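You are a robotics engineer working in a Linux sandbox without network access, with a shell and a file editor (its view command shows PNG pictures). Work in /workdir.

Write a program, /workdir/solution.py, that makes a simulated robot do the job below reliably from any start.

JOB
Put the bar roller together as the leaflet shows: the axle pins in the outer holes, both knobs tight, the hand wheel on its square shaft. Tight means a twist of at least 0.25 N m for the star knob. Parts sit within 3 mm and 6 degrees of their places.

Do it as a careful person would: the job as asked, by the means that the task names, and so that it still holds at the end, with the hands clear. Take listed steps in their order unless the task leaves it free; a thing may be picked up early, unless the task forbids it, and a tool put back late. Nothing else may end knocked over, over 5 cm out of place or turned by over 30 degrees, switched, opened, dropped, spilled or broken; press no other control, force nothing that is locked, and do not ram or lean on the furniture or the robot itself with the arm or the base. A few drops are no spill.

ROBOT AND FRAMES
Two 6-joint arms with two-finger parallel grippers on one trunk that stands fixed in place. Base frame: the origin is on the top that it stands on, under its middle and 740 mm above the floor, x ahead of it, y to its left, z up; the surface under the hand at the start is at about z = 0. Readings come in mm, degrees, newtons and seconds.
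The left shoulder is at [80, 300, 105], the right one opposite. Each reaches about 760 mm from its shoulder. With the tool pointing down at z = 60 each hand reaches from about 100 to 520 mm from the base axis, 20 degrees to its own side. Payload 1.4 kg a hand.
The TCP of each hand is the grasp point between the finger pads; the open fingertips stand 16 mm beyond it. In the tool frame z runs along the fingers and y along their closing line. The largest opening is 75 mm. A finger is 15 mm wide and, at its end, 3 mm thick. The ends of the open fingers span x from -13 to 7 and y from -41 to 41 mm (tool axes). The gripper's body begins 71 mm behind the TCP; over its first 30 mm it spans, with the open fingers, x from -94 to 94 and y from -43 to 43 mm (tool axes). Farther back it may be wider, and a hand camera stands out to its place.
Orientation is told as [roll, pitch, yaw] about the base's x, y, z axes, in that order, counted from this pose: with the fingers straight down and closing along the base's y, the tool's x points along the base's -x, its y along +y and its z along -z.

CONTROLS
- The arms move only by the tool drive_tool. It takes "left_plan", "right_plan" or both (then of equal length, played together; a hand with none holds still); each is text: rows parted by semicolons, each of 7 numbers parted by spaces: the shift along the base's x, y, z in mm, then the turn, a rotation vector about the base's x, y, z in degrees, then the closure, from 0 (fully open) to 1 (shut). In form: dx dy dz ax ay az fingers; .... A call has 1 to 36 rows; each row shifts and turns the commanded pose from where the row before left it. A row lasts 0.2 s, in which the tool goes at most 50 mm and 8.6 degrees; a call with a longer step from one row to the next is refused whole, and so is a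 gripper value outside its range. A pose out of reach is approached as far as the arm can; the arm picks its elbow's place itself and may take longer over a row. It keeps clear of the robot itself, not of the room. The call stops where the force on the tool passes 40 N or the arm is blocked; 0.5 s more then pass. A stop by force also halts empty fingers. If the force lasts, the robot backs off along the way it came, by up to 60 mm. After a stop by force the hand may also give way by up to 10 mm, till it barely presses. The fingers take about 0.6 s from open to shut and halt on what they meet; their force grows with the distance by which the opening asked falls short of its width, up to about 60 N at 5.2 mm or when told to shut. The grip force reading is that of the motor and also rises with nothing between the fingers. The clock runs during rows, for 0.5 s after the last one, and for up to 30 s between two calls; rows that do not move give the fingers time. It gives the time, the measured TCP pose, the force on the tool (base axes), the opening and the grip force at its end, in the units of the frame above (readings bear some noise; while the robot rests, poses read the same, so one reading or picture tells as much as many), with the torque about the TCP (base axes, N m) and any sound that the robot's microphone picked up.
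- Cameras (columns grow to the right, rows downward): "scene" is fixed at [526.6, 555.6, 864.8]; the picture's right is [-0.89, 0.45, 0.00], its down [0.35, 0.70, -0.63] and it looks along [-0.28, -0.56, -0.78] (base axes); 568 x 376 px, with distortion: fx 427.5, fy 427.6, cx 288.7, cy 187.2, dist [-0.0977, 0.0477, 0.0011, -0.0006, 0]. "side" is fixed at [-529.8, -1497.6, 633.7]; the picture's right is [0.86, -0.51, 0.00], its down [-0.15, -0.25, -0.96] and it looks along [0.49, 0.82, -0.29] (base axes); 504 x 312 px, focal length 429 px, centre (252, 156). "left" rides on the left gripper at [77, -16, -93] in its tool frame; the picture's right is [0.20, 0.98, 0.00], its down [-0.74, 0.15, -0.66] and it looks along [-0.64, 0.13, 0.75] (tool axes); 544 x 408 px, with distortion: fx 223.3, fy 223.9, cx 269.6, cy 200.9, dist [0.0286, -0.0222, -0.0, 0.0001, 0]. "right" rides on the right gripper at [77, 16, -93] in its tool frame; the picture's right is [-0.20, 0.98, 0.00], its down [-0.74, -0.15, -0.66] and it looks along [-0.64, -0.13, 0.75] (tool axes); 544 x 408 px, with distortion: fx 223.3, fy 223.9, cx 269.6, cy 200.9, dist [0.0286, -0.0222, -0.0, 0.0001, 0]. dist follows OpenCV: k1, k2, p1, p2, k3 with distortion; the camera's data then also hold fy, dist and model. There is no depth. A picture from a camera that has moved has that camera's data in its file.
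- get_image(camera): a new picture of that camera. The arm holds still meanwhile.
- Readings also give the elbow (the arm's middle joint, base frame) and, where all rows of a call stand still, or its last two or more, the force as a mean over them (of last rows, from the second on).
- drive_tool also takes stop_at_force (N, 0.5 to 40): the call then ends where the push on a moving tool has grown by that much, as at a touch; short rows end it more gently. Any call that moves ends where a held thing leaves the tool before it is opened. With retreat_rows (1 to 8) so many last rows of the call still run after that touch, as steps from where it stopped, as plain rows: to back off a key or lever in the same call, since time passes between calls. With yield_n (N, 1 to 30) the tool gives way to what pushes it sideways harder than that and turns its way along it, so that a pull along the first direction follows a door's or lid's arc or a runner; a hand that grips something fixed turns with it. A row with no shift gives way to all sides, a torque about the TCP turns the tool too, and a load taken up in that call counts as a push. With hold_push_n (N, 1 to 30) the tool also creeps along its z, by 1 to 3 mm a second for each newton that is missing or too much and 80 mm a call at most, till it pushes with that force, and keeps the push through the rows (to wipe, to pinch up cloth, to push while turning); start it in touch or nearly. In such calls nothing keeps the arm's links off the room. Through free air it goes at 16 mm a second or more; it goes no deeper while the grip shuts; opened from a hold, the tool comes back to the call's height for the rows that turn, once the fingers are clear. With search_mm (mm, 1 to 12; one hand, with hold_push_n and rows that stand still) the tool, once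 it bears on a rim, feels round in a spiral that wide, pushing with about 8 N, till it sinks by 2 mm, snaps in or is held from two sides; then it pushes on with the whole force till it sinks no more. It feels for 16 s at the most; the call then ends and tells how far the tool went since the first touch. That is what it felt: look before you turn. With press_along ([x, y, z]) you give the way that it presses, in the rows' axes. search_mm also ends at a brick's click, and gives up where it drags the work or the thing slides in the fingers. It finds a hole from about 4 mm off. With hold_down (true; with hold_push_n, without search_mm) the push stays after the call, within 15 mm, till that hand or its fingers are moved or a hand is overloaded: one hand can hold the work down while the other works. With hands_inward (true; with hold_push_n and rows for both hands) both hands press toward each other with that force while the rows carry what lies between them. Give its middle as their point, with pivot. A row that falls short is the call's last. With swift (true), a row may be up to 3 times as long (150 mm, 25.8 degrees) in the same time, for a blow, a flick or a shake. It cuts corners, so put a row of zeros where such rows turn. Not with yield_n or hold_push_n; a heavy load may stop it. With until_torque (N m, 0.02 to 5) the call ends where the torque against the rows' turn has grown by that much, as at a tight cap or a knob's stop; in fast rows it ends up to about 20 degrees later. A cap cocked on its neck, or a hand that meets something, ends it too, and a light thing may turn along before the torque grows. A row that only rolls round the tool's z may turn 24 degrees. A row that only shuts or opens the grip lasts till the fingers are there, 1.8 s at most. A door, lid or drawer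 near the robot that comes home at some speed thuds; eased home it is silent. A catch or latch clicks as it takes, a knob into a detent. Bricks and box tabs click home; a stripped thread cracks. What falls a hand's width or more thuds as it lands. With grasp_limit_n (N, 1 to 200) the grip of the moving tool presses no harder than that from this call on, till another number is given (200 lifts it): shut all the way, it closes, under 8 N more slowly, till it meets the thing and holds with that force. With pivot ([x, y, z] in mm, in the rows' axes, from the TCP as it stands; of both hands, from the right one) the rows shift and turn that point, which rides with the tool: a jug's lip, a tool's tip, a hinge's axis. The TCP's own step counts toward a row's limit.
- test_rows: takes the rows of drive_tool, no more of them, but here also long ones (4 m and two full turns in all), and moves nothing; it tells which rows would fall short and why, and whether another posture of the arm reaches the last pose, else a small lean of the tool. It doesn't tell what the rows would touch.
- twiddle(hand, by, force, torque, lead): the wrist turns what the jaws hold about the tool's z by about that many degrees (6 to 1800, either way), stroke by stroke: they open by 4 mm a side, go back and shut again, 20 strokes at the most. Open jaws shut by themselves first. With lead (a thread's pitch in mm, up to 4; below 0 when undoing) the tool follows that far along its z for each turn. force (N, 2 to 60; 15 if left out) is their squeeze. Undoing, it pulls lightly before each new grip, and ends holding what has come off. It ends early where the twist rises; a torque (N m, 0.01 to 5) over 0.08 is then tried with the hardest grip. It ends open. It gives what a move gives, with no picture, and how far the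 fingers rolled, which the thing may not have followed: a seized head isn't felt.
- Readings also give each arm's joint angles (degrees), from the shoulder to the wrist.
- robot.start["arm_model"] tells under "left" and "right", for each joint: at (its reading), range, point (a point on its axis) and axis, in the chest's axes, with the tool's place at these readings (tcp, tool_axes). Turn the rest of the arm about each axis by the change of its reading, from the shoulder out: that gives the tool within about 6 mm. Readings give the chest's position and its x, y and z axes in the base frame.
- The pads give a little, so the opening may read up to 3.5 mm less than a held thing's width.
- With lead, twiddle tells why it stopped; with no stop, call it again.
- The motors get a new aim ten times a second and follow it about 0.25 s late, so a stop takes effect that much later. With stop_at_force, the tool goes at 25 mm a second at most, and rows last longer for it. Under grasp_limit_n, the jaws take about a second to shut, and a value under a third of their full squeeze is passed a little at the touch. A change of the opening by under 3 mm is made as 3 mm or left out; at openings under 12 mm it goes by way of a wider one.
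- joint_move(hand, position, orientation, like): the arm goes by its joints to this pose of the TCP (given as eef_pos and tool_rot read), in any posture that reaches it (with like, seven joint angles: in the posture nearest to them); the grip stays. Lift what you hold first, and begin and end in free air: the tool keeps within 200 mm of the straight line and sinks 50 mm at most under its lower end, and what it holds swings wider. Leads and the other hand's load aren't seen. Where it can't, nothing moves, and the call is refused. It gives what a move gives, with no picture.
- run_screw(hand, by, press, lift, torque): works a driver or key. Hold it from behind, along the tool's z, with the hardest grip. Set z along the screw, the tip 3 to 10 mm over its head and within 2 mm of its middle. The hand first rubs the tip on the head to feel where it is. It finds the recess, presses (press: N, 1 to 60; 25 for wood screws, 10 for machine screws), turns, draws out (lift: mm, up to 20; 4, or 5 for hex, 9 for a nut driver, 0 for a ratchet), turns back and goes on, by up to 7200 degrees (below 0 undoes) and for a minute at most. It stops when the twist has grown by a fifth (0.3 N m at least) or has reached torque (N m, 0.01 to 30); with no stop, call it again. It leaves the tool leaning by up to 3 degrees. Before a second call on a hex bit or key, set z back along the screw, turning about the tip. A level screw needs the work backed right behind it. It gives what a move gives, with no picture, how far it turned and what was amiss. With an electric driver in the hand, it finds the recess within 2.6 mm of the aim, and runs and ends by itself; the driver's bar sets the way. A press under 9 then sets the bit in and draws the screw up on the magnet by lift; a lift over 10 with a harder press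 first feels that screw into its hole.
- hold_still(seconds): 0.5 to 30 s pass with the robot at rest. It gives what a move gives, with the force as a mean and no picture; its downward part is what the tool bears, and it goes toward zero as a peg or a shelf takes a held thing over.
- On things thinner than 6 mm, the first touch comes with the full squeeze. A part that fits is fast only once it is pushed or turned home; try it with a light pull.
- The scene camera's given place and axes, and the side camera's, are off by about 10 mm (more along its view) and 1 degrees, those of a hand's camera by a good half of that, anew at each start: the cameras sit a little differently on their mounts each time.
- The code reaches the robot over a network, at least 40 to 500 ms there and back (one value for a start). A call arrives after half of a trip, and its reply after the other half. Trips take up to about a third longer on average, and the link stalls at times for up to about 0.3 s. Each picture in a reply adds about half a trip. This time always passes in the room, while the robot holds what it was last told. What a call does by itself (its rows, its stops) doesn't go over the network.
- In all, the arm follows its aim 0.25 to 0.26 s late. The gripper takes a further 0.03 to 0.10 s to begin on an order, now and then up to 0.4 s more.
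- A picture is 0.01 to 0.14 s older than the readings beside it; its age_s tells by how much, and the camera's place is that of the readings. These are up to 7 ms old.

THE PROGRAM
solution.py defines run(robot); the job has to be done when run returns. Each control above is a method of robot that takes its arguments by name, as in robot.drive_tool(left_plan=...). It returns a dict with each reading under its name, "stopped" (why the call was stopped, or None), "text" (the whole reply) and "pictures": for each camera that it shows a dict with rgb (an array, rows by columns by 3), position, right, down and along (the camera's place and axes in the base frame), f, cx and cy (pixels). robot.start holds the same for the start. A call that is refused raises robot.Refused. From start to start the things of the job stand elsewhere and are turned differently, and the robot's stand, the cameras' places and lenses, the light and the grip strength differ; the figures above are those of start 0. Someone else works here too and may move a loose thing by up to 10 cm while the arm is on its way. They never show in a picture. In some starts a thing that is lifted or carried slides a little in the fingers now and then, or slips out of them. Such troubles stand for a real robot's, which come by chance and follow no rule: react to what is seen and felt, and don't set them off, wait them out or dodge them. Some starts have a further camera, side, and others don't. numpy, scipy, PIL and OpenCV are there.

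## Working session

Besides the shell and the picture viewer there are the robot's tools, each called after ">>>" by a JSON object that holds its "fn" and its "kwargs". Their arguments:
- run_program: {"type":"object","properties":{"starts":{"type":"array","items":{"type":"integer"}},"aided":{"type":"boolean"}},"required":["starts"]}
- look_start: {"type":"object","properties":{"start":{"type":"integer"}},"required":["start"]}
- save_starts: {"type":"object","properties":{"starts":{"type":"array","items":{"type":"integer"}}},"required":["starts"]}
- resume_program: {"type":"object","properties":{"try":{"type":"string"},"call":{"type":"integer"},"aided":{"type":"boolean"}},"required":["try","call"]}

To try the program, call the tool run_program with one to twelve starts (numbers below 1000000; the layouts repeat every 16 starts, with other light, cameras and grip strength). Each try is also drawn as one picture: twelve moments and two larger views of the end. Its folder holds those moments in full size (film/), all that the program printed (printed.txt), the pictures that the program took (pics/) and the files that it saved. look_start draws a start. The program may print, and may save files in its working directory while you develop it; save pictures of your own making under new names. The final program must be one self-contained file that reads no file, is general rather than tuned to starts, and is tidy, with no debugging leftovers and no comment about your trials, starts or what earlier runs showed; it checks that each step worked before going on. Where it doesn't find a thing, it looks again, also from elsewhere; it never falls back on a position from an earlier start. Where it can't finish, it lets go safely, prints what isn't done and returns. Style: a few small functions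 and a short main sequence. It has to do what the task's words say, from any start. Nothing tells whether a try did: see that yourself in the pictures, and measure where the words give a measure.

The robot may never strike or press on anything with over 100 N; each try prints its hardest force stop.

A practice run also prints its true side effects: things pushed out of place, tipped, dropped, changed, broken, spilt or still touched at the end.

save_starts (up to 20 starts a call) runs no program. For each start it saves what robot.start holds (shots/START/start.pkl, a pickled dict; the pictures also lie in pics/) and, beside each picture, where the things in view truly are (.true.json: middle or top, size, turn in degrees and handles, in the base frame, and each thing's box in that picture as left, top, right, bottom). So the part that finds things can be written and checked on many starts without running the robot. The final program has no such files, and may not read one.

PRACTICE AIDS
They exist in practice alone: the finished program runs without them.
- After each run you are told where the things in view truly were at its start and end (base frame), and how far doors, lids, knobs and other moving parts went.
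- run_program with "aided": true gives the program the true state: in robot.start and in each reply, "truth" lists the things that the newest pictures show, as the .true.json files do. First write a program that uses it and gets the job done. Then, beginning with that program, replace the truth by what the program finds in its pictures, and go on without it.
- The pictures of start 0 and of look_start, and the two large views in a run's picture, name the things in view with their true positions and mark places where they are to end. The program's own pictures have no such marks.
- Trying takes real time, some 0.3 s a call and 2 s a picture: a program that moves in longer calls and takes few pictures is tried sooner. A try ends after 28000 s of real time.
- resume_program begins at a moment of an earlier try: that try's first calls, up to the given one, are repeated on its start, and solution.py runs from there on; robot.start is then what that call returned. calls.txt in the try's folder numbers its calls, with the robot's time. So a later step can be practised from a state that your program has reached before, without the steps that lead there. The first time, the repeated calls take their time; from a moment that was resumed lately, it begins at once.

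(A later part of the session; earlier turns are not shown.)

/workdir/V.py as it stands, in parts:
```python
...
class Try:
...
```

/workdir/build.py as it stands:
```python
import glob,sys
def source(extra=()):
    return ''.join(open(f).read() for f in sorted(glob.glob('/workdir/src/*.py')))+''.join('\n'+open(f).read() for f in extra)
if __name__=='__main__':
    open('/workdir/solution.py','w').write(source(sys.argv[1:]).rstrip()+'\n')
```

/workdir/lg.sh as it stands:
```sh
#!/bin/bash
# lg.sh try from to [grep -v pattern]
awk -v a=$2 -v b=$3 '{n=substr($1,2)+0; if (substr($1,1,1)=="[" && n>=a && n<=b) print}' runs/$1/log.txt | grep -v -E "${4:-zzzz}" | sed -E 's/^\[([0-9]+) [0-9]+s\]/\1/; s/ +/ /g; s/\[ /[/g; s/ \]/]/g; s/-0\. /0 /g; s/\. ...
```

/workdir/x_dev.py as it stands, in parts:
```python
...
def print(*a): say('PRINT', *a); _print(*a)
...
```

```bash
cd /workdir && cat src/h_plan.py && ls runs/040_start55 runs/040_start55/pics | tail -40
```

```text
# ---------------------------------------------------------------- choosing a grasp

# How high on the base a part belongs, how far above that it first meets anything, the turns it may have there,
# and how it is held: the grasp point on the part and in the tool frame, the width, and the turns of the fingers.
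Job = namedtuple("Job", "height stroke turns point pad width holds")
ROUND = range(0, 360, 15)
JOBS = {
    "pin": Job(12, 16, ROUND, 56 * Z, 0 * Z, 12, ROUND),
    "idle roller": Job(28, 52, ROUND, 19.5 * Z, 0 * Z, 44, ROUND),
    "drive roller": Job(13, 15, ROUND, 68 * Z, 0 * Z, 15, ROUND),
    "cover": Job(60, 54, [0], 15 * X + 27 * Z, 0 * Z, 41, (0, 180)),
    "knob": Job(68, 7.6, ROUND, 20 * Z, 0 * Z, 35, range(18, 360, 36)),
    "wheel": Job(94, 20, range(0, 360, 90), 16 * Z, 11 * Z - 3 * X, 28, range(45, 360, 90)),
}
ENDWISE = JOBS["pin"]._replace(point=34 * Z, pad=11 * Z + 5 * X, width=68)
Plan = namedtuple("Plan", "cost part arm grasp seat stroke")
SPARE, RELEASE, SWEEP = 16, 9, 120
AWKWARD, DETOUR = 4, 1.5


def job_of(part, grasp):
    """How a part is held in a grasp: a pin that lies against something is taken by its ends."""
    return ENDWISE if abs(grasp[2, 1]) > 0.7 else JOBS[part.kind]


def opening_for(part, grasp, spare):
    return min(job_of(part, grasp).width + spare, 75)


def strain(room, tools, rise, opening):
    """How awkward each tool pose is, to come down to from so much higher; inf where it cannot be."""
    arm = room.arm
    q, high = arm.joints(tools), arm.joints(shift(z=rise) @ tools)
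    good = room.free(q, opening, 2.5, 7)
    good[good] = room.free(high[good], opening, 7, 10)
    q, high, cost = q[good], high[good], np.full(len(tools), np.inf)
    lever = norm((carry(arm.chain.links(q)[2], WRIST[-1:])[:, 0] - tools[good, :3, 3])[:, :2], axis=1)
    margin = np.minimum(arm.chain.margin(q), arm.chain.margin(high))
    gap = np.minimum(*(self_gap(arm, at, np.concatenate(hand_skin(arm, opening))) for at in (q, high)))
    cost[good] = (3 * np.exp(-gap / 12) + 6 * np.exp(-(high[:, 2] + arm.chain.bend) / rad(15)) + lever / 80
                  + np.clip(1 - margin / 10, 0, 1) + np.abs(q[:, 5]) / 5 + np.abs(q[:, 1]) / 3
                  + 0.7 * ~room.free(q, opening, 2.5, 12) + 0.5 * ~room.free(q, opening, 2.5, 26)
                  + sum(1.5 * np.exp(-norm(q - posture, axis=1) / rad(25)) for posture in arm.mishaps))
    return cost


def rise_over(part, pose, grasp, stroke=0):
    """How far the tool has to rise for the fingers to be well above a part, and the part out of its seat."""
    return max(carry(pose, part.shape.skin)[:, 2].max() + 28 - (pose @ grasp)[2, 3], 35, stroke + 15)


def grasps_of(part, pose, holds, tilt, cant):
    """Tool poses in the part's frame, raised a little where the fingers would touch what it rests on."""
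    slant = turn(1, -rad(tilt)) @ DOWN @ turn(0, rad(cant))
    job = job_of(part, slant)
    grasps = shift(*job.point) @ turn(2, rad(holds)) @ slant @ shift(*-job.pad)
    ends = [(x, y * (job.width + SPARE + 5) / 2, 14.7) for x in (-6, 6) for y in (-1, 1)]
    lift = np.clip(carry(pose, part.shape.skin)[:, 2].min() + 3.5 - carry(pose @ grasps, ends)[..., 2].min(1), 0, 13.5)
    grasps[:, :3, 3] += np.outer(lift, pose[2, :3])
    return grasps


def picks_at(rooms, part, pose, holds, tilts, cants):
    found = []
    for (full, empty), tilt, cant in product(rooms, tilts, cants):
        grasps = grasps_of(part, pose, holds, tilt, cant)
        costs = strain(full, pose @ grasps, rise_over(part, pose, grasps[0]), opening_for(part, grasps[0], SPARE))
        found += [(costs[k] + 0.8 * bool(cant), empty, grasps[k]) for k in np.argsort(costs)[:4] if costs[k] < np.inf]
    return sorted(found, key=first)


def picks(rooms, part, pose, relay=False):
    """Ways to take hold of a part at a pose, the best first: the cost, the room without the part, the grasp.

    rooms holds, for each arm, its room with the part and without it. For a move to another spot,
    a knob may also be taken at any turn or with the fingers canted, and a pin by its ends.
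    """
    holds, tilts = JOBS[part.kind].holds, range(-40, 46, 5) if lean_of(pose) < 20 else range(-105, 106, 5)
    if relay and part.kind == "knob":
        return picks_at(rooms, part, pose, range(0, 360, 5), tilts, (0, -8, 8))
    found = picks_at(rooms, part, pose, holds, tilts, [0])
    if relay and part.kind == "pin" and not found:
        return picks_at(rooms, part, pose, range(0, 360, 5), [0], (-90, 90))
    return found


def ways(part, holds, seats, stroke):
    """Plans to take a part by one of these picks to one of the seats, the best first."""
    plans = []
    for cost, room, grasp in holds:
        if cost > min([plan.cost + 1 for plan in plans], default=np.inf):
            break
        costs = strain(room, seats @ grasp, rise_over(part, seats[0], grasp, stroke), opening_for(part, grasp, RELEASE))
        if part.kind == "knob" and stroke:
            costs = np.mean([np.roll(costs, n) for n in range(SWEEP // ROUND.step + 1)], 0)
        plans += [Plan(cost + 1.5 * costs[n], part, room.arm, grasp, seats[n], stroke)
                  for n in np.argsort(costs)[:2] if costs[n] < np.inf]
    return sorted(plans, key=first)


def permitted(plan):
    """Whether the robot would carry out a plan."""
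    part, pose, grasp = plan.part, plan.part.pose(), plan.grasp
    sweep = turn(2, -rad(range(0, SWEEP + 1 if part.kind == "knob" and plan.stroke else 1, 30)))
    taking = np.array([shift(z=rise_over(part, pose, grasp)) @ pose, pose])
    setting = np.r_[[shift(z=rise_over(part, plan.seat, grasp, plan.stroke)) @ plan.seat], plan.seat @ sweep]
    plan.arm.grip(opening_for(part, grasp, SPARE))
    return plan.arm.permits(taking @ grasp) and plan.arm.permits(setting @ grasp)


def first_permitted(plans):
    return next(filter(permitted, plans), None)


def free_spots(room, part, lying):
    """Poses in which a part could rest on the table, upright or lying, the handiest first."""
    job = JOBS[part.kind]
    places = [shift(x, y) for x in range(170, 460, 40) for y in range(-460, 341, 40)]
    rests = turn(2, rad(range(0, 360, 30 if len(job.turns) == 1 else 360))) @ shift(-job.point[0])
    if lying:
        rests = np.r_[rests, turn(2, rad(range(0, 360, 45))) @ RESTS[part.kind][-1][0][0]]
    spots = (np.array(places)[:, None] @ rests).reshape(-1, 4, 4)
    spots = spots[room.above(carry(spots, part.shape.skin) + 27 * Z, 26)]
    reach = np.hypot(spots[:, 0, 3] - 60, np.abs(spots[:, 1, 3]) - 300)
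    return spots[np.argsort(np.abs(reach - 290) + np.abs(spots[:, 1, 3]) / 4 + 150 * dice.random(len(spots)))]


def rooms_of(bench, part, to_come=()):
    return [(Room(bench, arm, None, to_come), Room(bench, arm, part, to_come)) for arm in bench.arms]


def choose(bench, parts, seats, to_come=()):
    """Plans to take one of the parts to one of the seats or, if that is awkward, to a better spot first.

    to_come lists shapes, with their poses, that will stand in the way by the time the part is set in.
    """
    rooms, stroke = {part: rooms_of(bench, part, to_come) for part in parts}, JOBS[parts[0].kind].stroke
    direct = [plan for part in parts for plan in ways(part, picks(rooms[part], part, part.pose()), seats, stroke)]
    best = first_permitted(sorted(direct, key=first))
    cost = best.cost if best else np.inf
    for part in parts if cost > AWKWARD else ():
        now = picks(rooms_of(bench, part), part, part.pose(), relay=True)
        later = [(empty, empty) for _, empty in rooms[part]]
        for n, spot in enumerate(free_spots(later[0][0], part, lean_of(part.pose()) > 60)[:400] if now else ()):
            if cost < AWKWARD + n / 16:
                break
            onward = [plan.cost + DETOUR for plan in ways(part, picks(later, part, spot), seats, stroke)]
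            if onward and onward[0] < cost:
                relay = first_permitted(ways(part, now, spot @ turn(2, rad(JOBS[part.kind].turns)), 0))
                if relay and onward[0] + relay.cost / 4 < cost:
                    best, cost = relay, onward[0] + relay.cost / 4
    return best
421_left.json
421_left.png
431_left.json
431_left.png
433_left.json
433_left.png
439_left.json
439_left.png
442_left.json
442_left.png
444_left.json
444_left.png
451_right.json
451_right.png
454_right.json
454_right.png
460_right.json
460_right.png
462_right.json
462_right.png
464_right.json
464_right.png
466_right.json
466_right.png
471_right.json
471_right.png
474_right.json
474_right.png
482_right.json
482_right.png
485_right.json
485_right.png
487_right.json
487_right.png
489_right.json
489_right.png
492_right.json
492_right.png
494_right.json
494_right.png
```

```bash
cd /workdir && python3 - <<'E'
from V import *
T=Try('040_start55')
print(sorted(n for n in T.views if 250<n<285))
for f in T.fits:
    if 255<f[0]<278: print(f[0],f[1],f[2], None if f[3] is None else np.round(f[3][:3,3],1) if hasattr(f[3],'shape') else f[3], None if f[4] is None else np.round(f[4][:3,3],1), f[5])
E
RAW=1 C=2 SC=2 python3 V.py 040_start55 268,270,272
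```

```text
[251, 268, 270, 272, 282, 284]
268 base [[  -0.07    1.     -0.06 -208.7 ]
 [   0.56    0.09    0.82 -113.77]
 [   0.83    0.02   -0.56   81.48]
 [   0.      0.      0.      1.  ]] [-208.9 -113.8   81.5] [-208.9 -113.8   81.5] 1
268 pin [[  -0.66   -0.75   -0.06 -143.85]
 [  -0.46    0.33    0.82  -97.9 ]
 [  -0.6     0.57   -0.56   76.  ]
 [   0.      0.      0.      1.  ]] None [-143.9  -97.9   76. ] 0
268 pin [[  0.06  -0.19  -0.98  30.81]
 [ -0.82   0.55  -0.16 -40.81]
 [  0.56   0.82  -0.13 150.03]
 [  0.     0.     0.     1.  ]] None [ 30.8 -40.8 150. ] 0
270 base [[  -0.07    1.     -0.06 -206.67]
 [   0.56    0.08    0.83 -114.84]
 [   0.83    0.02   -0.56   75.43]
 [   0.      0.      0.      1.  ]] [-206.8 -115.    75.5] [-206.8 -115.    75.5] 1
270 pin [[  -0.65   -0.75   -0.06 -141.68]
 [  -0.45    0.33    0.83  -99.28]
 [  -0.6     0.57   -0.56   70.32]
 [   0.      0.      0.      1.  ]] None [-141.7  -99.3   70.3] 0
270 pin [[  0.06  -0.2   -0.98  32.92]
 [ -0.83   0.54  -0.16 -43.2 ]
 [  0.56   0.82  -0.13 145.29]
 [  0.     0.     0.     1.  ]] None [ 32.9 -43.2 145.3] 0
272 base [[  -0.07    1.     -0.06 -208.44]
 [   0.55    0.09    0.83  -88.34]
 [   0.83    0.02   -0.56   56.14]
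 [   0.      0.      0.      1.  ]] [-208.8  -88.    56.1] [-208.8  -88.    56.1] 1
272 pin [[  -0.66   -0.75   -0.06 -143.73]
 [  -0.45    0.33    0.83  -72.15]
 [  -0.6     0.57   -0.56   50.71]
 [   0.      0.      0.      1.  ]] None [-143.7  -72.1   50.7] 0
272 pin [[  0.06  -0.19  -0.98  30.97]
 [ -0.83   0.54  -0.16 -15.76]
 [  0.56   0.82  -0.13 125.27]
 [  0.     0.     0.     1.  ]] None [ 31.  -15.8 125.3] 0
```

View /workdir/v/m.png

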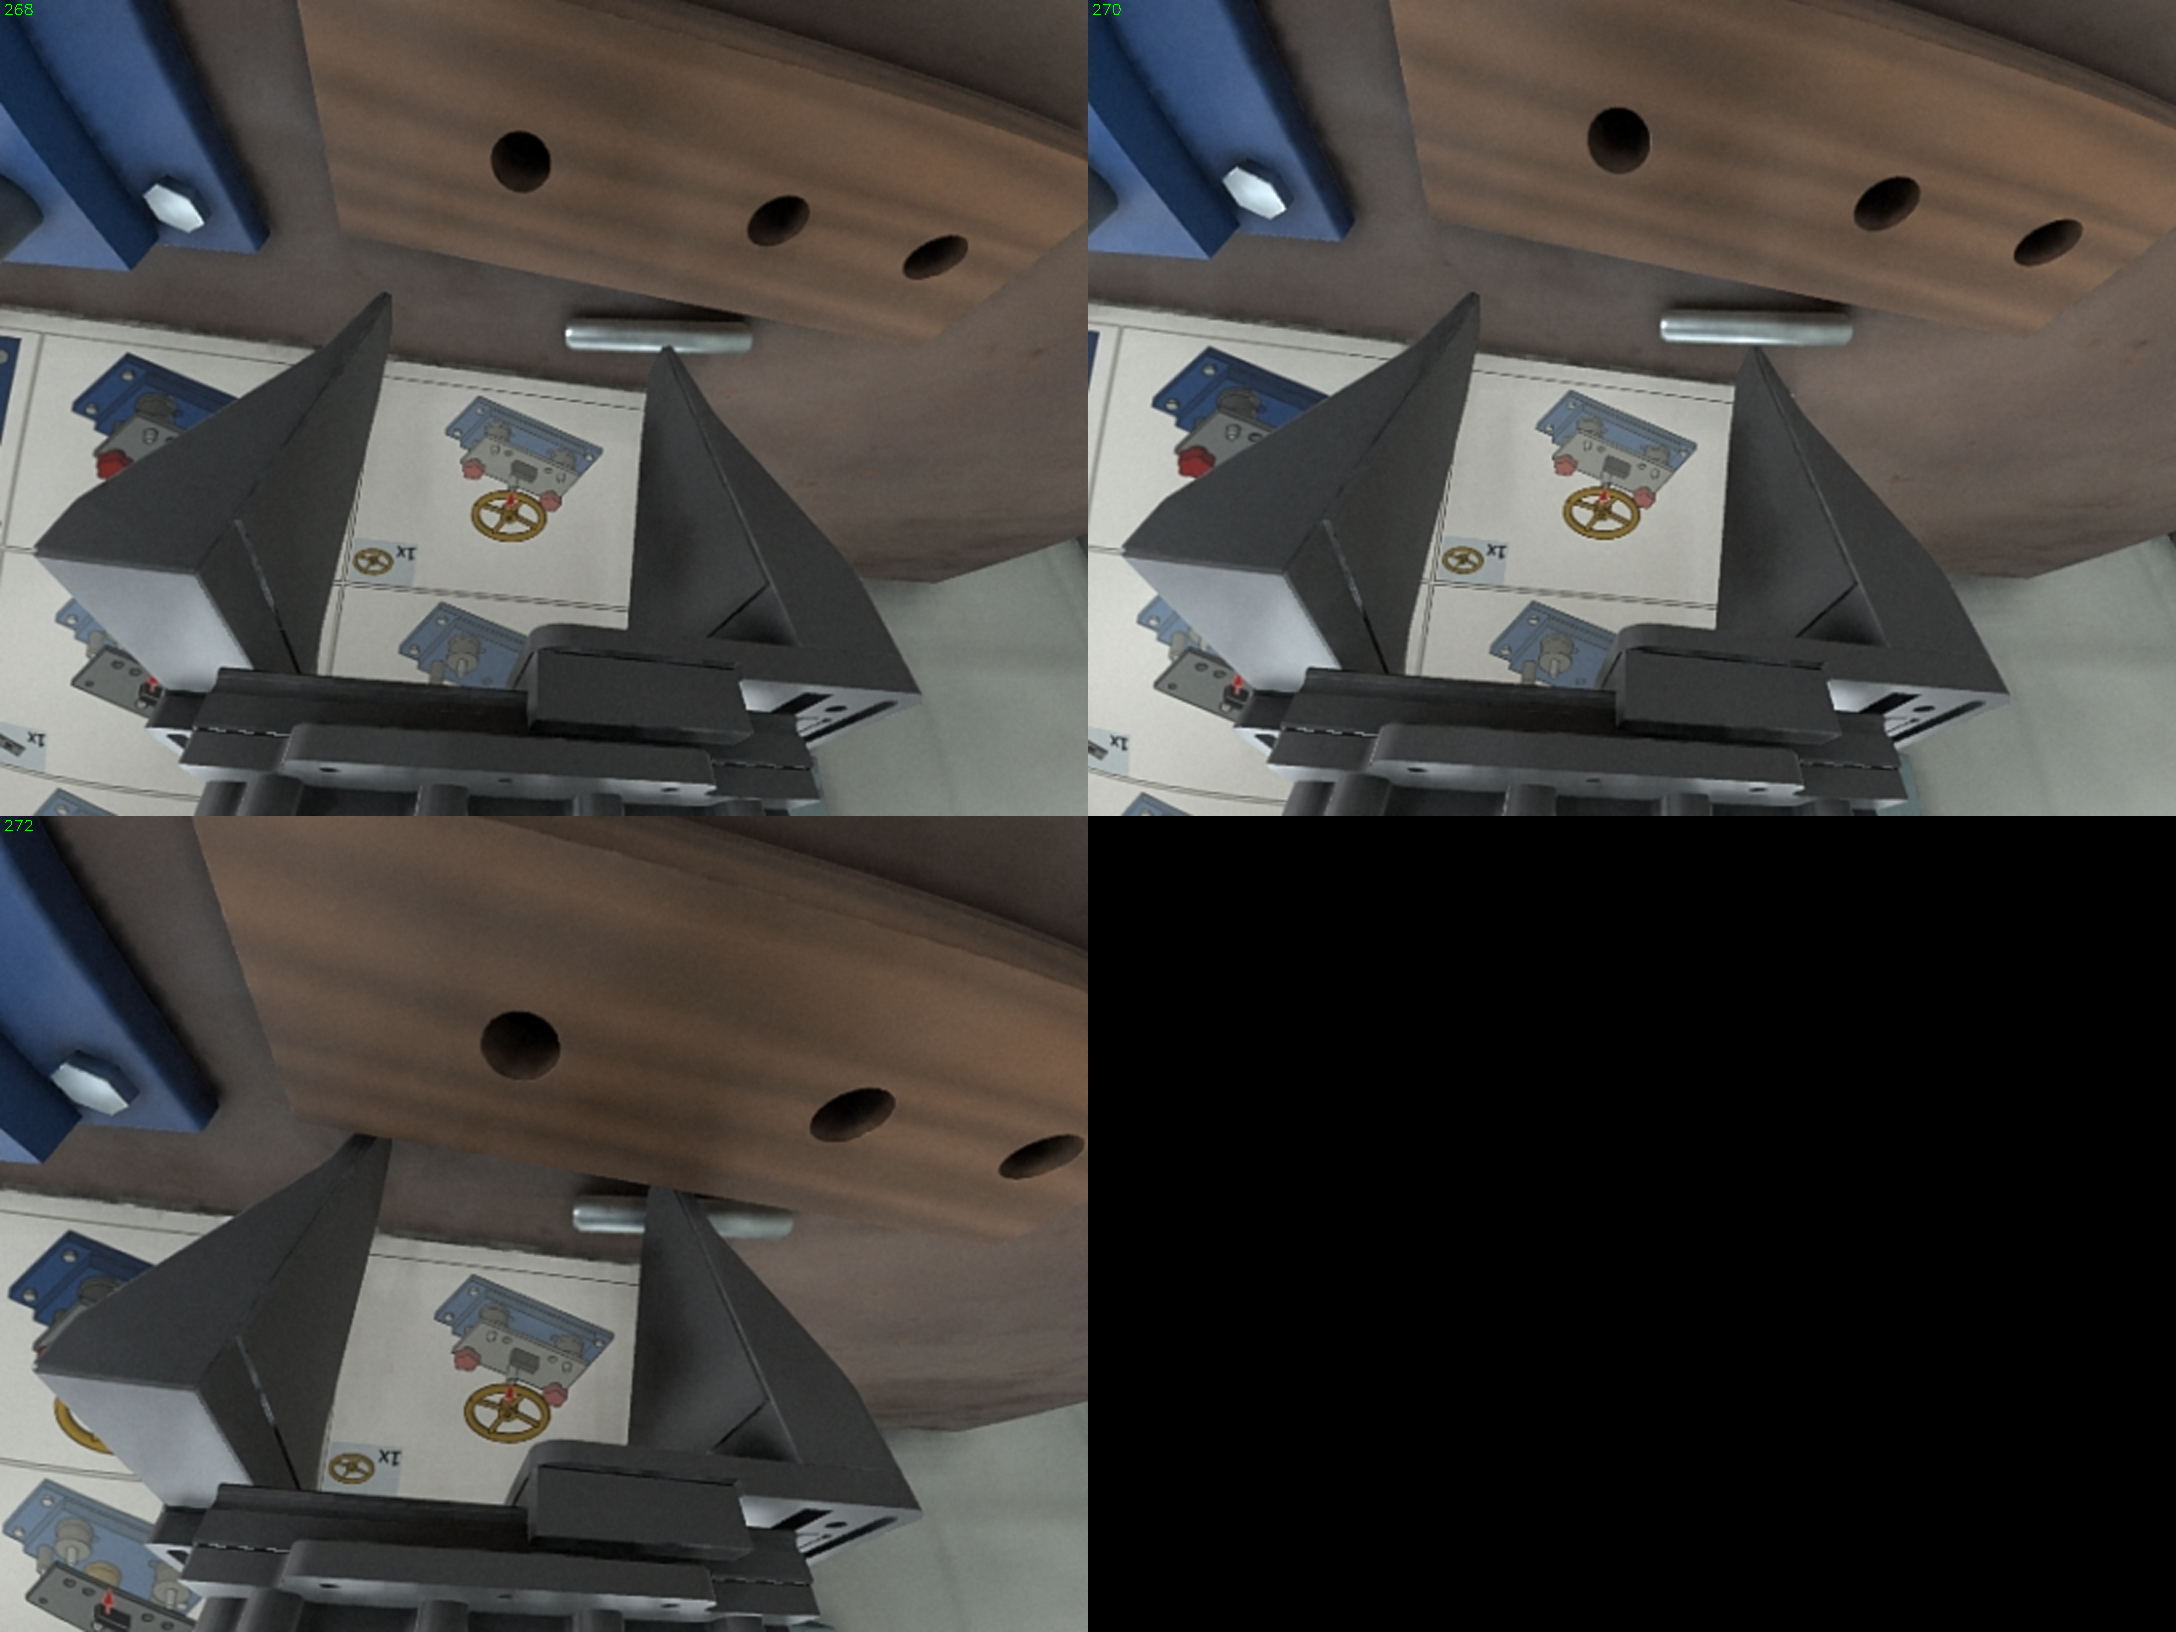

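```bash
cd /workdir && C=2 SC=1 python3 V.py 040_start55 268,272 && cat src/f_find.py
```

```text
# ---------------------------------------------------------------- finding things

CELL = 2.5
GRID = np.stack(np.meshgrid(np.arange(-40, 720, CELL), np.arange(-660, 560, CELL), 0, indexing="ij"),
                -1)[:, :, 0].astype(np.float32)
ON_TABLE, ASKEW = spread(5, 5, 0.1, 0.1, 0.1, 5), spread(5, 5, 6, 8, 8, 5)
LEVELS, SURE = (0, 10, 25, 45, 68), 1.7
IN_BLOCK = np.array([shift(x, 0, 5) for x in (-20, -65)])
UPRIGHT, ON_SIDE = [np.eye(4)], turn(1, np.pi / 2)
TIPPED = [turn(2, rad(yaw)) @ shift(-11, 0, 6.7) @ turn(1, rad(45)) @ turn(2, rad(spin))
          for yaw in range(0, 360, 20) for spin in range(0, 72, 18)]
ABSENT, UNCLEAR, SEEN = -1, 0, 1
Guess = namedtuple("Guess", "merit pose doubt parent")

# For each kind, the ways it may rest: poses that look alike by colour, the yaws to try,
# and the slices (height, colour) by which it is recognised.
RESTS = {
    "base": [(UPRIGHT, range(0, 360, 5), [(24, BLUE)])],
    "leaflet": [(UPRIGHT, range(-45, 46, 3), [(4, WHITE)])],
    "block": [(UPRIGHT, range(0, 360, 5), [(18, WOOD)])],
    "cover": [(UPRIGHT, range(0, 360, 4), [(7, GREY)])],
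    "wheel": [(UPRIGHT, range(0, 90, 5), [(18, YELLOW)])],
    "knob": [(UPRIGHT, range(0, 72, 12), [(18, RED)]), (TIPPED, [0], [(18, RED)])],
    "idle roller": [(UPRIGHT, [0], [(27, GREY)]), ([shift(-15, 0, 22) @ ON_SIDE], range(0, 180, 12), [(22, GREY)])],
    "drive roller": [(UPRIGHT, [0], [(27, YELLOW), (70, GREY)]),
                     ([shift(-30, 0, 22) @ ON_SIDE], range(0, 360, 8), [(22, YELLOW), (22, GREY)])],
    "pin": [(UPRIGHT, [0], [(15, GREY), (35, GREY), (55, GREY)]),
            (turn(2, rad([0, 180])) @ shift(-34, 0, 6) @ ON_SIDE, range(0, 180, 6), [(6, GREY)])],
}


def tint(sights, places, colour):
    """How much of a colour (0 to 1) the pictures see at each of a grid of places; near, steep views count most."""
    total = weight = 0
    for view, back, free in sights:
        spots = np.float32(places) @ back[:3, :3].T + back[:3, 3]
        pixels, reach = view.pixels(spots), np.sqrt((spots * spots).sum(2))
        steep = np.clip(-spots @ back[:3, 2] / reach - 0.3, 0, 1)
        seen = lookup(free, pixels) * steep * (300 / reach) ** 2 * (spots[..., 2] > 0.5 * reach)
        total, weight = total + seen * lookup(view.colours[colour], pixels) / 255, weight + seen
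    return total / (weight + 0.02)


def stencil(shape, rest, z, colour):
    """Weights that sum a map to 1 where it shows the shape's slice, and to 0 where it is even."""
    size = int((np.abs(carry(rest, shape.skin)[:, :2]).max() * 1.15 + 15) / CELL)
    span = np.arange(-size, size + 1) * CELL
    points = carry(inv(rest), np.stack(np.meshgrid(span, span, z, indexing="ij"), -1)[:, :, 0])
    inner = shape.holds(points, 0.5, colour)
    outer = shape.holds(points, 12, colour) & ~shape.holds(points, 3)
    if colour == DARK:
        outer = inner = np.zeros_like(inner)
        for r, _, at in shape.holes:
            gap = norm(points[..., :2] - at, axis=2) - r
            inner, outer = inner | (gap < -1), outer | (np.abs(gap - 6) < 3)
    return np.float32(inner / inner.sum() - outer / outer.sum())


def candidates(shape, rests, yaws, slices, chart, count=5):
    """The best few poses of a shape that rests in one way, by the charts of its colours, each with its score."""
    if shape.holes and rests is UPRIGHT:
        slices = slices + [(shape.holes[0][1], DARK)]
    pairs, found, kept = [(chart(z, colour), stencil(shape, rests[0], z, colour)) for z, colour in slices], [], []
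    size = len(pairs[0][1])
    for yaw in yaws:
        spin = cv2.getRotationMatrix2D((size // 2, size // 2), yaw, 1)
        score = np.mean([cv2.filter2D(tints, -1, cv2.warpAffine(weights, spin, (size, size)),
                                      borderType=cv2.BORDER_REPLICATE) for tints, weights in pairs], 0)
        for _ in range(count):
            _, best, _, (j, i) = cv2.minMaxLoc(score)
            found.append((best, shift(*GRID[i, j]) @ turn(2, rad(yaw))))
            cv2.circle(score, (j, i), 12, 0, -1)
    for score, place in sorted(found, key=first, reverse=True):
        if score > 0.15 and all(norm(step_of(inv(other) @ place) * [1, 1, 1, 20, 20, 20]) > 30 for _, other in kept):
            kept.append((score, place))
    return [(score, place @ rest) for score, place in kept[:count] for rest in rests]


def alike(pose, other):
    """Whether two poses put a part's axis in about the same place."""
    return norm(carry(pose - other, [0 * Z, 30 * Z]), axis=1).max() < 12


class Bench:
    """The two arms and the things before them."""

    def __init__(self, robot):
        self.belief = Belief()
        self.arms = [Arm(robot, self.belief, hand) for hand in ("left", "right")]
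        self.things = [Thing(self.belief, kind) for kind in (
            "base", "leaflet", "wheel", "cover", "block", "drive roller", "knob", "knob",
            "idle roller", "idle roller", "pin", "pin")]
        self.base, self.surveys, self.leeway, self.failed = self.things[0], 0, 0, defaultdict(list)

    def all(self, kind):
        return [thing for thing in self.things if thing.kind == kind]

    def sight(self, view, thing, state=None):
        """A thing's pose in the frame of a picture's camera; with no thing, the table's."""
        back = inv(view.arm.pose(state, view.q) @ view.arm.lens(state))
        return back @ thing.pose(state) if thing else back

    def blockers(self, view, *but):
        return [(view.gripper, inv(view.arm.lens()), 2)] + [
            (thing.shape, self.sight(view, thing), 0.5) for thing in self.things if thing.known and thing not in but]

    def sights(self, views, *but):
        """Each picture with the table's pose in it, and the part of it in which nothing else is known to be."""
        fixed = [(STAND, None), (POSTS, self.base)][:1 + self.base.known]
        known = lambda view: [(shape, self.sight(view, on), 0) for shape, on in fixed] + self.blockers(view, *but)
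        return [(view, np.float32(self.sight(view, None)), view.shadow(known(view))) for view in views]

    def fit(self, view, thing):
        view.arm.note(view.q)
        doubt = self.belief.doubt(lambda x: self.sight(view, thing, x))
        return view.fit(thing.shape, self.sight(view, thing), doubt, self.blockers(view, thing))

    def measure(self, view, thing):
        """Refines a thing's pose from a picture; tells whether the picture shows it there."""
        fit = self.fit(view, thing)
        if fit is None:
            return UNCLEAR
        support = fit.support - 0.03 * max(fit.surprise - 3, 0)
        if support < 0.42:
            return ABSENT if support < 0.3 or fit.surprise > 3 else UNCLEAR
        self.belief.learn(lambda x: self.sight(view, thing, x), fit)
        return SEEN

    def best_views(self, thing, views):
        """The pictures that show much of a thing, the best first."""
        worth = []
        for view in views:
            pose = self.sight(view, thing)
            share = len(view.samples(thing.shape, pose, self.blockers(view, thing))[0]) / len(thing.shape.edges)
            worth.append(share / norm(pose[:3, 3]) if share > 0.15 else 0)
        return [views[k] for k in np.argsort(worth)[::-1] if worth[k]]

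    def search(self, thing, views, level, way, doubt):
        """Guesses at a thing that rests at a level in one way, judged by colours and edges."""
        beneath = [t for t in self.things if level and t.known and t.kind in ("base", "block", "cover")]
        borne = not level or sum(t.shape.holds(carry(inv(t.pose()), GRID + (level + 10) * Z), 20) for t in beneath) > 0
        sights = self.sights(views, thing, *beneath)
        chart = lambda z, colour: tint(sights, GRID + (level + z) * Z, colour) * borne
        for score, pose in candidates(thing.shape, *way, chart):
            thing.put(shift(z=level) @ pose, doubt)
            fits = [self.fit(view, thing) for view in self.best_views(thing, views)[:3]]
            support = np.mean([fit.support if fit else 0 for fit in fits] or [0])
            yield Guess(score + 1.5 * support - 0.15 * bool(level), thing.pose(), doubt, None)

    def search_block(self, views):
        """Guesses at a pin: steel above those holes of the block that are not known to hold the other one."""
        block, = self.all("block")
        for pose in block.pose() @ IN_BLOCK if block.known else ():
            axis = carry(pose, np.outer(range(30, 66, 7), Z))
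            taken = any(pin.known and alike(pin.pose(), pose) for pin in self.all("pin"))
            if not taken and tint(self.sights(views, block), axis[None], GREY).mean() > 0.2:
                yield Guess(SURE, pose, spread(0.7, 0.7, 0.3, 1, 1, 1), block)

    def find(self, thing, views, doubt=ON_TABLE):
        """Searches the pictures for a thing on the table or, failing that, on another; tells whether it was found."""
        worth = lambda guess: guess.merit - 0.25 * sum(alike(guess.pose, pose) for pose in self.failed[thing.kind])
        guesses = list(self.search_block(views)) if thing.kind == "pin" else []
        for level, way in product(LEVELS if thing.kind in JOBS else [0], RESTS[thing.kind]):
            if max(map(worth, guesses), default=0) < SURE:
                guesses += self.search(thing, views, level, way, ASKEW if level else doubt)
        best = max((guess for guess in guesses if guess.merit > 1.25), key=worth, default=None)
        if best:
            thing.put(inv(best.parent.pose()) @ best.pose if best.parent else best.pose, best.doubt, best.parent)
        thing.known = bool(best) and (bool(best.parent) or SEEN in [
            self.measure(view, thing) for view in self.best_views(thing, views)[:12]])
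        return thing.known

    def disbelieve(self, part):
        """Gives up a part's pose, which will count for less in later searches."""
        self.failed[part.kind].append(part.pose())
        part.lose()
```

View /workdir/v/m.png

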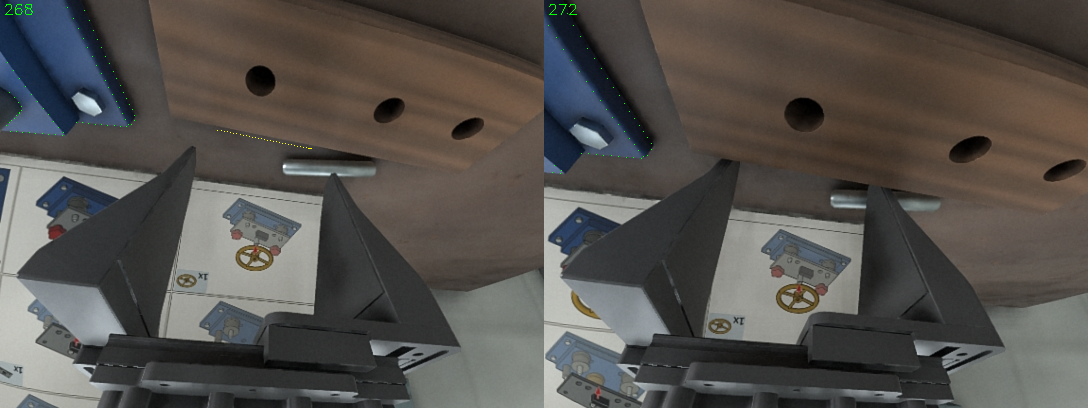

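```bash
cd /workdir && cat mk.sh x_exp.py && ./mk.sh 039_start49 262 && wc -c solution.py
```

```text
#!/bin/bash
# mk.sh TRY CALL : builds solution.py with x_exp.py and the checkpoint embedded
cd /workdir; python3 -c "
import base64,zlib
open('x_ck.py','w').write('CK=(%s,%r)\n'%($2,base64.b64encode(zlib.compress(open('runs/$1/ck$2.pkl','rb').read()))))"
python3 build.py x_dev.py x_ck.py ${3:-x_exp.py}
def experiment(robot):
    b = restore(robot)
    _look = look_round
    def limited(b):
        if b.surveys > 6: raise RuntimeError('too many surveys')
        return _look(b)
    globals()['look_round'] = limited
    stand_down(b); survey(b)
    for step in STEPS[1:2]: persist(b, install, *step)
    print('PINS DONE')
206376 solution.py
```

>>> {"fn": "resume_program", "kwargs": {"try": "039_start49", "call": 262}}

```text
start 49: the program ran to its end; ended at 913 s after 288 calls; force stops 0; side effects: none; picture: runs/041_start49/film.png
truly, at the start (base frame, mm): axle pin middle [170.0, 146.0, 39.0], turned -100.0 degrees; idle roller middle [325.0, 253.0, 15.0], turned -115.0 degrees; axle pin middle [163.0, 102.0, 39.0], turned -100.0 degrees; idle roller middle [366.0, -131.0, 15.0], turned 94.0 degrees; drive roller middle [338.0, -52.0, 51.0], turned 15.0 degrees; cover plate middle [93.0, -488.0, 15.0], turned 177.0 degrees; hand wheel middle [349.0, -491.0, 14.0], turned -152.0 degrees; star knob middle [44.0, -167.0, 11.0], turned -71.0 degrees; star knob middle [142.0, -246.0, 11.0], turned 77.0 degrees; leaflet middle [511.0, -67.0, 133.0], turned -90.0 degrees; axle block middle [159.0, 82.0, 11.0], turned -100.0 degrees
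truly, at the end (base frame, mm): axle pin middle [216.0, -246.0, 46.0], turned 27.0 degrees; idle roller middle [325.0, 253.0, 15.0], turned -115.0 degrees; axle pin middle [216.0, -114.0, 46.0], turned 99.0 degrees; idle roller middle [366.0, -131.0, 15.0], turned 94.0 degrees; drive roller middle [338.0, -52.0, 51.0], turned 15.0 degrees; cover plate middle [93.0, -488.0, 15.0], turned 177.0 degrees; hand wheel middle [349.0, -491.0, 14.0], turned -152.0 degrees; star knob middle [44.0, -167.0, 11.0], turned -71.0 degrees; star knob middle [142.0, -246.0, 11.0], turned 77.0 degrees; axle block middle [157.0, 83.0, 11.0], turned -99.0 degrees; leaflet middle [511.0, -67.0, 133.0], turned -90.0 degrees
the pin cannot be reached
the pin cannot be reached
the pin cannot be reached
PINS DONE
calls 550 sim 913 s cpu 147 s
```

```bash
cd /workdir && ./lg.sh 041_start49 262 560 'grip (left|right) [0-9]+ -> .* 0\.[0-9]$' | cut -c1-200 | grep -v -E 'glide|base ok' | head -120
```

```text
262 STEP TROUBLE
263 travel left [0 -30 110 80 90 0.] [204.6 300.4 187.]
265 travel right [0 -30 110 80 90 0.] [212.5 -294.8 187.2]
304 search pin 0 1.00 [182.5 57.5 0.] 0
304 search pin 0 1.74 [186.1 91.3 6.] 90
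304 find pin True [183.8 93.6 6 76.1 64.6 -76.1] TRUE 
304 STEP pin (0, -66)
304 PRINT the pin cannot be reached
304 STEP TROUBLE
305 travel left [0 -30 110 80 90 0.] [203.2 301.2 187.8]
307 travel right [0 -30 110 80 90 0.] [212.7 -295.2 191.2]
346 search pin 0 0.82 [180 67.5 0.] 0
346 search pin 0 1.74 [178.9 23.7 6.] 90
346 find pin True [172.2 25.4 6 -62.1 73.6 62.1] TRUE 
346 PRINT the pin cannot be reached
346 STEP TROUBLE
347 travel left [0 -30 110 80 90 0.] [202.9 301.6 187.9]
349 travel right [0 -30 110 80 90 0.] [212.9 -295.8 191.5]
388 search pin 0 1.32 [187.5 87.5 0.] 0
388 search pin 0 1.76 [178.9 23.7 6.] 90
388 search pin 10 1.15 [200 -285 10.] 0
388 search pin 10 1.67 [178.9 26.2 16.] 90
388 search pin 25 1.17 [187.5 85 25.] 0
388 search pin 25 1.22 [61 -455 31.] 90
388 search pin 45 0.54 [277.5 -272.5 45.] 0
388 search pin 45 0.76 [276.4 -61.2 51.] 90
388 search pin 68 0.72 [280 -270 68.] 0
388 search pin 68 0.81 [221 -272.5 74.] 90
388 find pin True [172.3 25.5 6.3 -62.9 71.4 60.9] TRUE 
388 PRINT the pin cannot be reached
388 STEP TROUBLE
389 travel left [0 -30 110 80 90 0.] [204.5 301.6 188.5]
391 travel right [0 -30 110 80 90 0.] [212.7 -295.6 191.5]
430 search pin 0 1.15 [187.5 90 0.] 0
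430 search pin 0 1.76 [186.1 91.3 6.] 90
430 search pin 10 1.18 [-15 -422.5 10.] 0
430 search pin 10 1.60 [178.9 26.2 16.] 90
430 search pin 25 1.16 [277.5 -282.5 25.] 0
430 search pin 25 1.16 [63.7 -453.9 31.] 90
430 search pin 45 0.72 [280 -73.5 51.] 90
430 find pin True [183.6 94.3 6 76.1 64.6 -76.1] TRUE 
446 plan pin left 2.4 tilt 90 RELAY [266 124 6 45.4 78.7 -23.5]
447 travel left [56.9 8.9 111.2 56.8 89.9 43.5] [183.4 60.2 57.]
448 pin ok 1.00/0.1/14 [183.9 94.7 6 76.1 64.6 -76.1] 
449 pin ok 0.99/0.2/19 [183.9 94.7 6 76 64.6 -76.1] 
453 grip left 0 -> 66.8 56.7
456 pin ok 0.72/1.4/25 H[4.9 34 11.7 -69.2 68.7 69.] B[-19.8 271.6 39.4 76.6 64 -76.] 
457 travel left [41.4 9.8 108.5 57.8 104.4 82.1] [287.1 101.9 54.3]
458 pin ok 0.82/0.9/31 H[5.3 34.2 11.8 -69.2 68.8 69.1] B[57.1 302 42.2 46.4 78.3 -25.1] 
462 pin ok 0.72/1.4/24 H[5.3 34.5 11.3 -69.3 69.1 68.9] B[60.9 301.3 16.7 45.8 78.5 -24.] 
464 pin ok 0.79/1.2/30 H[5 34.3 11.5 -69.4 68.8 69.2] B[61.7 300.8 9.9 46 77.7 -24.1] 
466 pin ok 0.83/1.3/31 H[5.2 34.4 11.2 -69.4 69 69.1] B[61.1 301.3 6.2 46 78.4 -23.9] 
469 pin ok 0.74/1.3/31 [263.5 122.4 6 45.8 78.5 -23.9] 
471 pin ok 0.43/0.8/2 [263.7 122.2 6 45.7 78.5 -23.8] 
472 travel left [0 -30 110 80 90 0.] [207.8 301.9 188.7]
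479 plan pin right 7.4 tilt 40 RELAY [290 60 0 0 0 15.]
480 travel right [44.9 41.4 70.6 66.3 41.7 -89.6] [302.9 78.4 56.]
481 pin ok 0.47/1.4/6 [264.7 122.6 6 45.9 78.5 -24.] 
483 pin ok 0.57/4.4/11 [263.9 122.6 6 46 78.4 -24.1] 
487 pin ?? 0.41/2.6/0 [263.9 122.6 6 46 78.4 -24.1] 
488 grip right 0 -> 10.6 56.6
489 pin ok 0.65/2.8/9 H[-26.9 0.2 49.2 -54.6 -7.1 157.2] B[60.1 299.7 6.5 45.6 76.7 -25.2] 
491 pin ok 0.89/2.3/22 H[-28.2 0.1 47.8 -56.9 -7.4 156.3] B[58.9 298 37.1 46 78.4 -25.2] 
492 travel right [77.4 22 100.8 44.8 130.4 -107.] [280.4 59.1 97.5]
493 pin ok 0.87/3.3/21 H[-29 -0.5 47.1 -57.5 -8 156.7] B[82.3 238.8 42.3 1.8 0.8 13.8] 
499 pin ok 0.80/2.8/18 H[-28.4 -0.3 47.7 -56.9 -7.9 157.] B[85.6 237.7 9.1 0.2 -0.5 14.3] 
501 pin ok 0.66/2.6/10 H[-27.9 -0.4 48.1 -56.2 -7.7 157.] B[85.2 236.6 4.3 -0.2 -0.8 14.6] 
507 pin ok 0.67/2.0/11 H[-27 0 49 -55.5 -7.4 157.1] B[85.8 240.1 -1 0.5 -0.9 14.3] 
510 pin ok 0.61/1.6/16 [288.8 62.7 0 0 0 15.] 
512 pin ?? 0.37/0.8/-2 [288.7 62.7 0 0 0 15.] 
513 travel right [0 -30 110 80 90 0.] [215.8 -294.6 192.]
517 plan pin right 1.5 tilt 15 
518 travel right [57.7 31.7 69.9 61.9 91.1 -2.3] [286.4 58.5 94.2]
519 pin ok 0.68/0.9/26 [290.1 65 0 0 0 15.] 
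521 pin ok 0.69/0.3/28 [290.1 65.1 0 0 0 15.] 
523 pin ok 0.66/1.0/26 [289.7 64.7 0 0 0 15.] 
524 grip right 0 -> 10.6 56.8
525 pin ok 0.60/0.5/11 H[14.3 -0.3 54.5 5.8 13.8 44.6] B[84.5 242 0.2 0.3 -0.3 14.2] 
527 pin ok 0.95/0.9/33 H[15.8 -0.1 54.4 6.2 14.8 44.7] B[84.5 240 30.9 -0.7 0.5 14.2] 
528 travel right [21.1 -25.3 126.4 75 107 80.] [213.3 -240 109.2]
529 pin ok 0.99/0.8/35 H[15.2 -0.6 53.8 6.2 14.4 44.4] B[4.7 -61.3 53.9 0.9 -0.2 -103.5] 
534 pin ok 0.97/1.1/34 H[15.2 -0.7 53.5 6.4 14.5 44.2] B[0 -65.4 39.2 0.5 0 -104.7] 
537 pin ok 0.95/0.6/32 H[15 -0.4 53.9 6.2 14.3 44.4] B[0 -66.3 30.1 0 -0.1 -105.1] 
539 pin ok 0.99/0.9/22 H[14.4 -0.5 53.9 6.3 14 44.2] B[0.3 -66.5 22.8 -0.5 -0.4 -104.9] 
541 pin ok 0.98/0.8/18 H[14.7 -0.8 53.9 6.3 14 44.1] B[-0.2 -66.6 16.2 -0.4 -0.1 -104.8] 
543 pin ok 0.97/0.6/15 H[14.9 -0.6 54.1 6.2 14 44.3] B[0 -66.6 11.3 0 -0.4 -105.3] 
546 pin ok 0.96/0.4/38 B[-0.1 -66 11.6 0 0 -105.3] 
548 pin ok 0.99/0.5/40 B[-0.1 -66 11.5 0 -0.1 -105.3] 
549 travel right [0 -30 110 80 90 0.] [213.5 -293.7 187.1]
550 PRINT PINS DONE
550 STEP END
550 PRINT calls 550 sim 913 s cpu 147 s
```

```bash
cd /workdir && ./mk.sh 039_start54 255 && wc -c solution.py
```

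```text
205804 solution.py
```

>>> {"fn": "resume_program", "kwargs": {"try": "039_start54", "call": 255}}

```text
start 54: the program ran to its end; ended at 653 s after 186 calls; force stops 0; side effects: none; picture: runs/042_start54/film.png
truly, at the start (base frame, mm): axle pin middle [219.0, 244.0, 39.0], turned -92.0 degrees; idle roller middle [334.0, 254.0, 15.0], turned 140.0 degrees; axle pin middle [217.0, 199.0, 39.0], turned -92.0 degrees; idle roller middle [243.0, 26.0, 15.0], turned 177.0 degrees; drive roller middle [104.0, 23.0, 51.0], turned 124.0 degrees; cover plate middle [267.0, -340.0, 15.0], turned -61.0 degrees; hand wheel middle [582.0, -230.0, 14.0], turned 11.0 degrees; star knob middle [124.0, -133.0, 11.0], turned 177.0 degrees; star knob middle [252.0, -64.0, 11.0], turned -140.0 degrees; axle block middle [217.0, 179.0, 11.0], turned -92.0 degrees; leaflet middle [607.0, 113.0, 133.0], turned -89.0 degrees
truly, at the end (base frame, mm): axle pin middle [316.0, -146.0, 46.0], turned -157.0 degrees; idle roller middle [335.0, 254.0, 15.0], turned 141.0 degrees; axle pin middle [316.0, -14.0, 46.0], turned -92.0 degrees; idle roller middle [243.0, 26.0, 15.0], turned 177.0 degrees; drive roller middle [104.0, 23.0, 51.0], turned 124.0 degrees; cover plate middle [267.0, -340.0, 15.0], turned -61.0 degrees; hand wheel middle [582.0, -230.0, 14.0], turned 11.0 degrees; star knob middle [124.0, -133.0, 11.0], turned 177.0 degrees; star knob middle [252.0, -64.0, 11.0], turned -140.0 degrees; axle block middle [216.0, 179.0, 11.0], turned -91.0 degrees; leaflet middle [607.0, 113.0, 133.0], turned -89.0 degrees
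PINS DONE
calls 441 sim 653 s cpu 102 s
```

```bash
cd /workdir && ./lg.sh 042_start54 255 560 'grip (left|right) [0-9]+ -> .* 0\.[0-9]$' | cut -c1-160 | grep -E 'plan|PRINT|grip|find' | head -40; ./mk.sh 039_start72 242 && wc -c solution.py
```

```text
297 find pin True [309.1 208 6 -68.6 69.7 68.6] TRUE 
306 plan pin left 2.7 tilt 90 RELAY [170 -66 6 69.3 69.3 -69.3]
314 grip left 0 -> 67.0 53.2
345 plan pin right 8.1 tilt 45 RELAY [290 100 0 0 0 0.]
358 grip right 0 -> 10.6 53.4
396 plan pin right 1.8 tilt 15 
411 grip right 0 -> 10.6 53.7
441 PRINT PINS DONE
441 PRINT calls 441 sim 653 s cpu 102 s
206448 solution.py
```

>>> {"fn": "resume_program", "kwargs": {"try": "039_start72", "call": 242}}

```text
start 72: the program ran to its end; ended at 847 s after 246 calls; force stops 0; side effects: none; picture: runs/043_start72/film.png
truly, at the start (base frame, mm): axle pin middle [317.0, 167.0, 39.0], turned -108.0 degrees; idle roller middle [452.0, 195.0, 15.0], turned 129.0 degrees; axle pin middle [304.0, 124.0, 39.0], turned -108.0 degrees; idle roller middle [73.0, -119.0, 15.0], turned 87.0 degrees; drive roller middle [382.0, 21.0, 22.0], turned 74.0 degrees; cover plate middle [219.0, -442.0, 15.0], turned -6.0 degrees; hand wheel middle [498.0, -422.0, 14.0], turned -44.0 degrees; star knob middle [144.0, -330.0, 11.0], turned 1.0 degrees; star knob middle [231.0, -220.0, 11.0], turned -12.0 degrees; axle block middle [298.0, 105.0, 11.0], turned -108.0 degrees; leaflet middle [556.0, -69.0, 133.0], turned -88.0 degrees
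truly, at the end (base frame, mm): axle pin middle [316.0, -114.0, 46.0], turned 66.0 degrees; idle roller middle [452.0, 195.0, 15.0], turned 129.0 degrees; axle pin middle [316.0, -246.0, 46.0], turned -178.0 degrees; idle roller middle [73.0, -119.0, 15.0], turned 87.0 degrees; drive roller middle [378.0, 8.0, 22.0], turned 74.0 degrees; cover plate middle [219.0, -442.0, 15.0], turned -6.0 degrees; hand wheel middle [498.0, -422.0, 14.0], turned -44.0 degrees; star knob middle [144.0, -330.0, 11.0], turned 1.0 degrees; star knob middle [231.0, -220.0, 11.0], turned -12.0 degrees; axle block middle [297.0, 104.0, 11.0], turned -108.0 degrees; leaflet middle [556.0, -69.0, 133.0], turned -88.0 degrees
the pin slipped out of the fingers
PINS DONE
calls 488 sim 846 s cpu 135 s
```

```bash
cd /workdir && ./lg.sh 043_start72 242 560 'grip (left|right) [0-9]+ -> .* 0\.[0-9]$' | cut -c1-160 | grep -E 'plan|PRINT|grip|find' | head -40
```

```text
284 find pin True [326.8 70.7 6 81.1 60.8 -81.1] TRUE 
301 plan pin left 2.2 tilt 90 RELAY [204 100 6 -127.3 0 127.3]
311 grip left 0 -> 67.0 56.2
313 PRINT the pin slipped out of the fingers
356 find pin True [323.6 71.2 6 81 60.9 -81.] TRUE 
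371 plan pin right 3.4 tilt 90 RELAY [170 54 6 69.3 69.3 -69.3]
380 grip right 0 -> 67.0 55.8
411 plan pin right 6.8 tilt 50 RELAY [170 -20 0 0 0 120.]
421 grip right 0 -> 10.6 55.8
453 plan pin right 0.8 tilt 10 
462 grip right 0 -> 10.7 55.7
488 PRINT PINS DONE
488 PRINT calls 488 sim 846 s cpu 135 s
```

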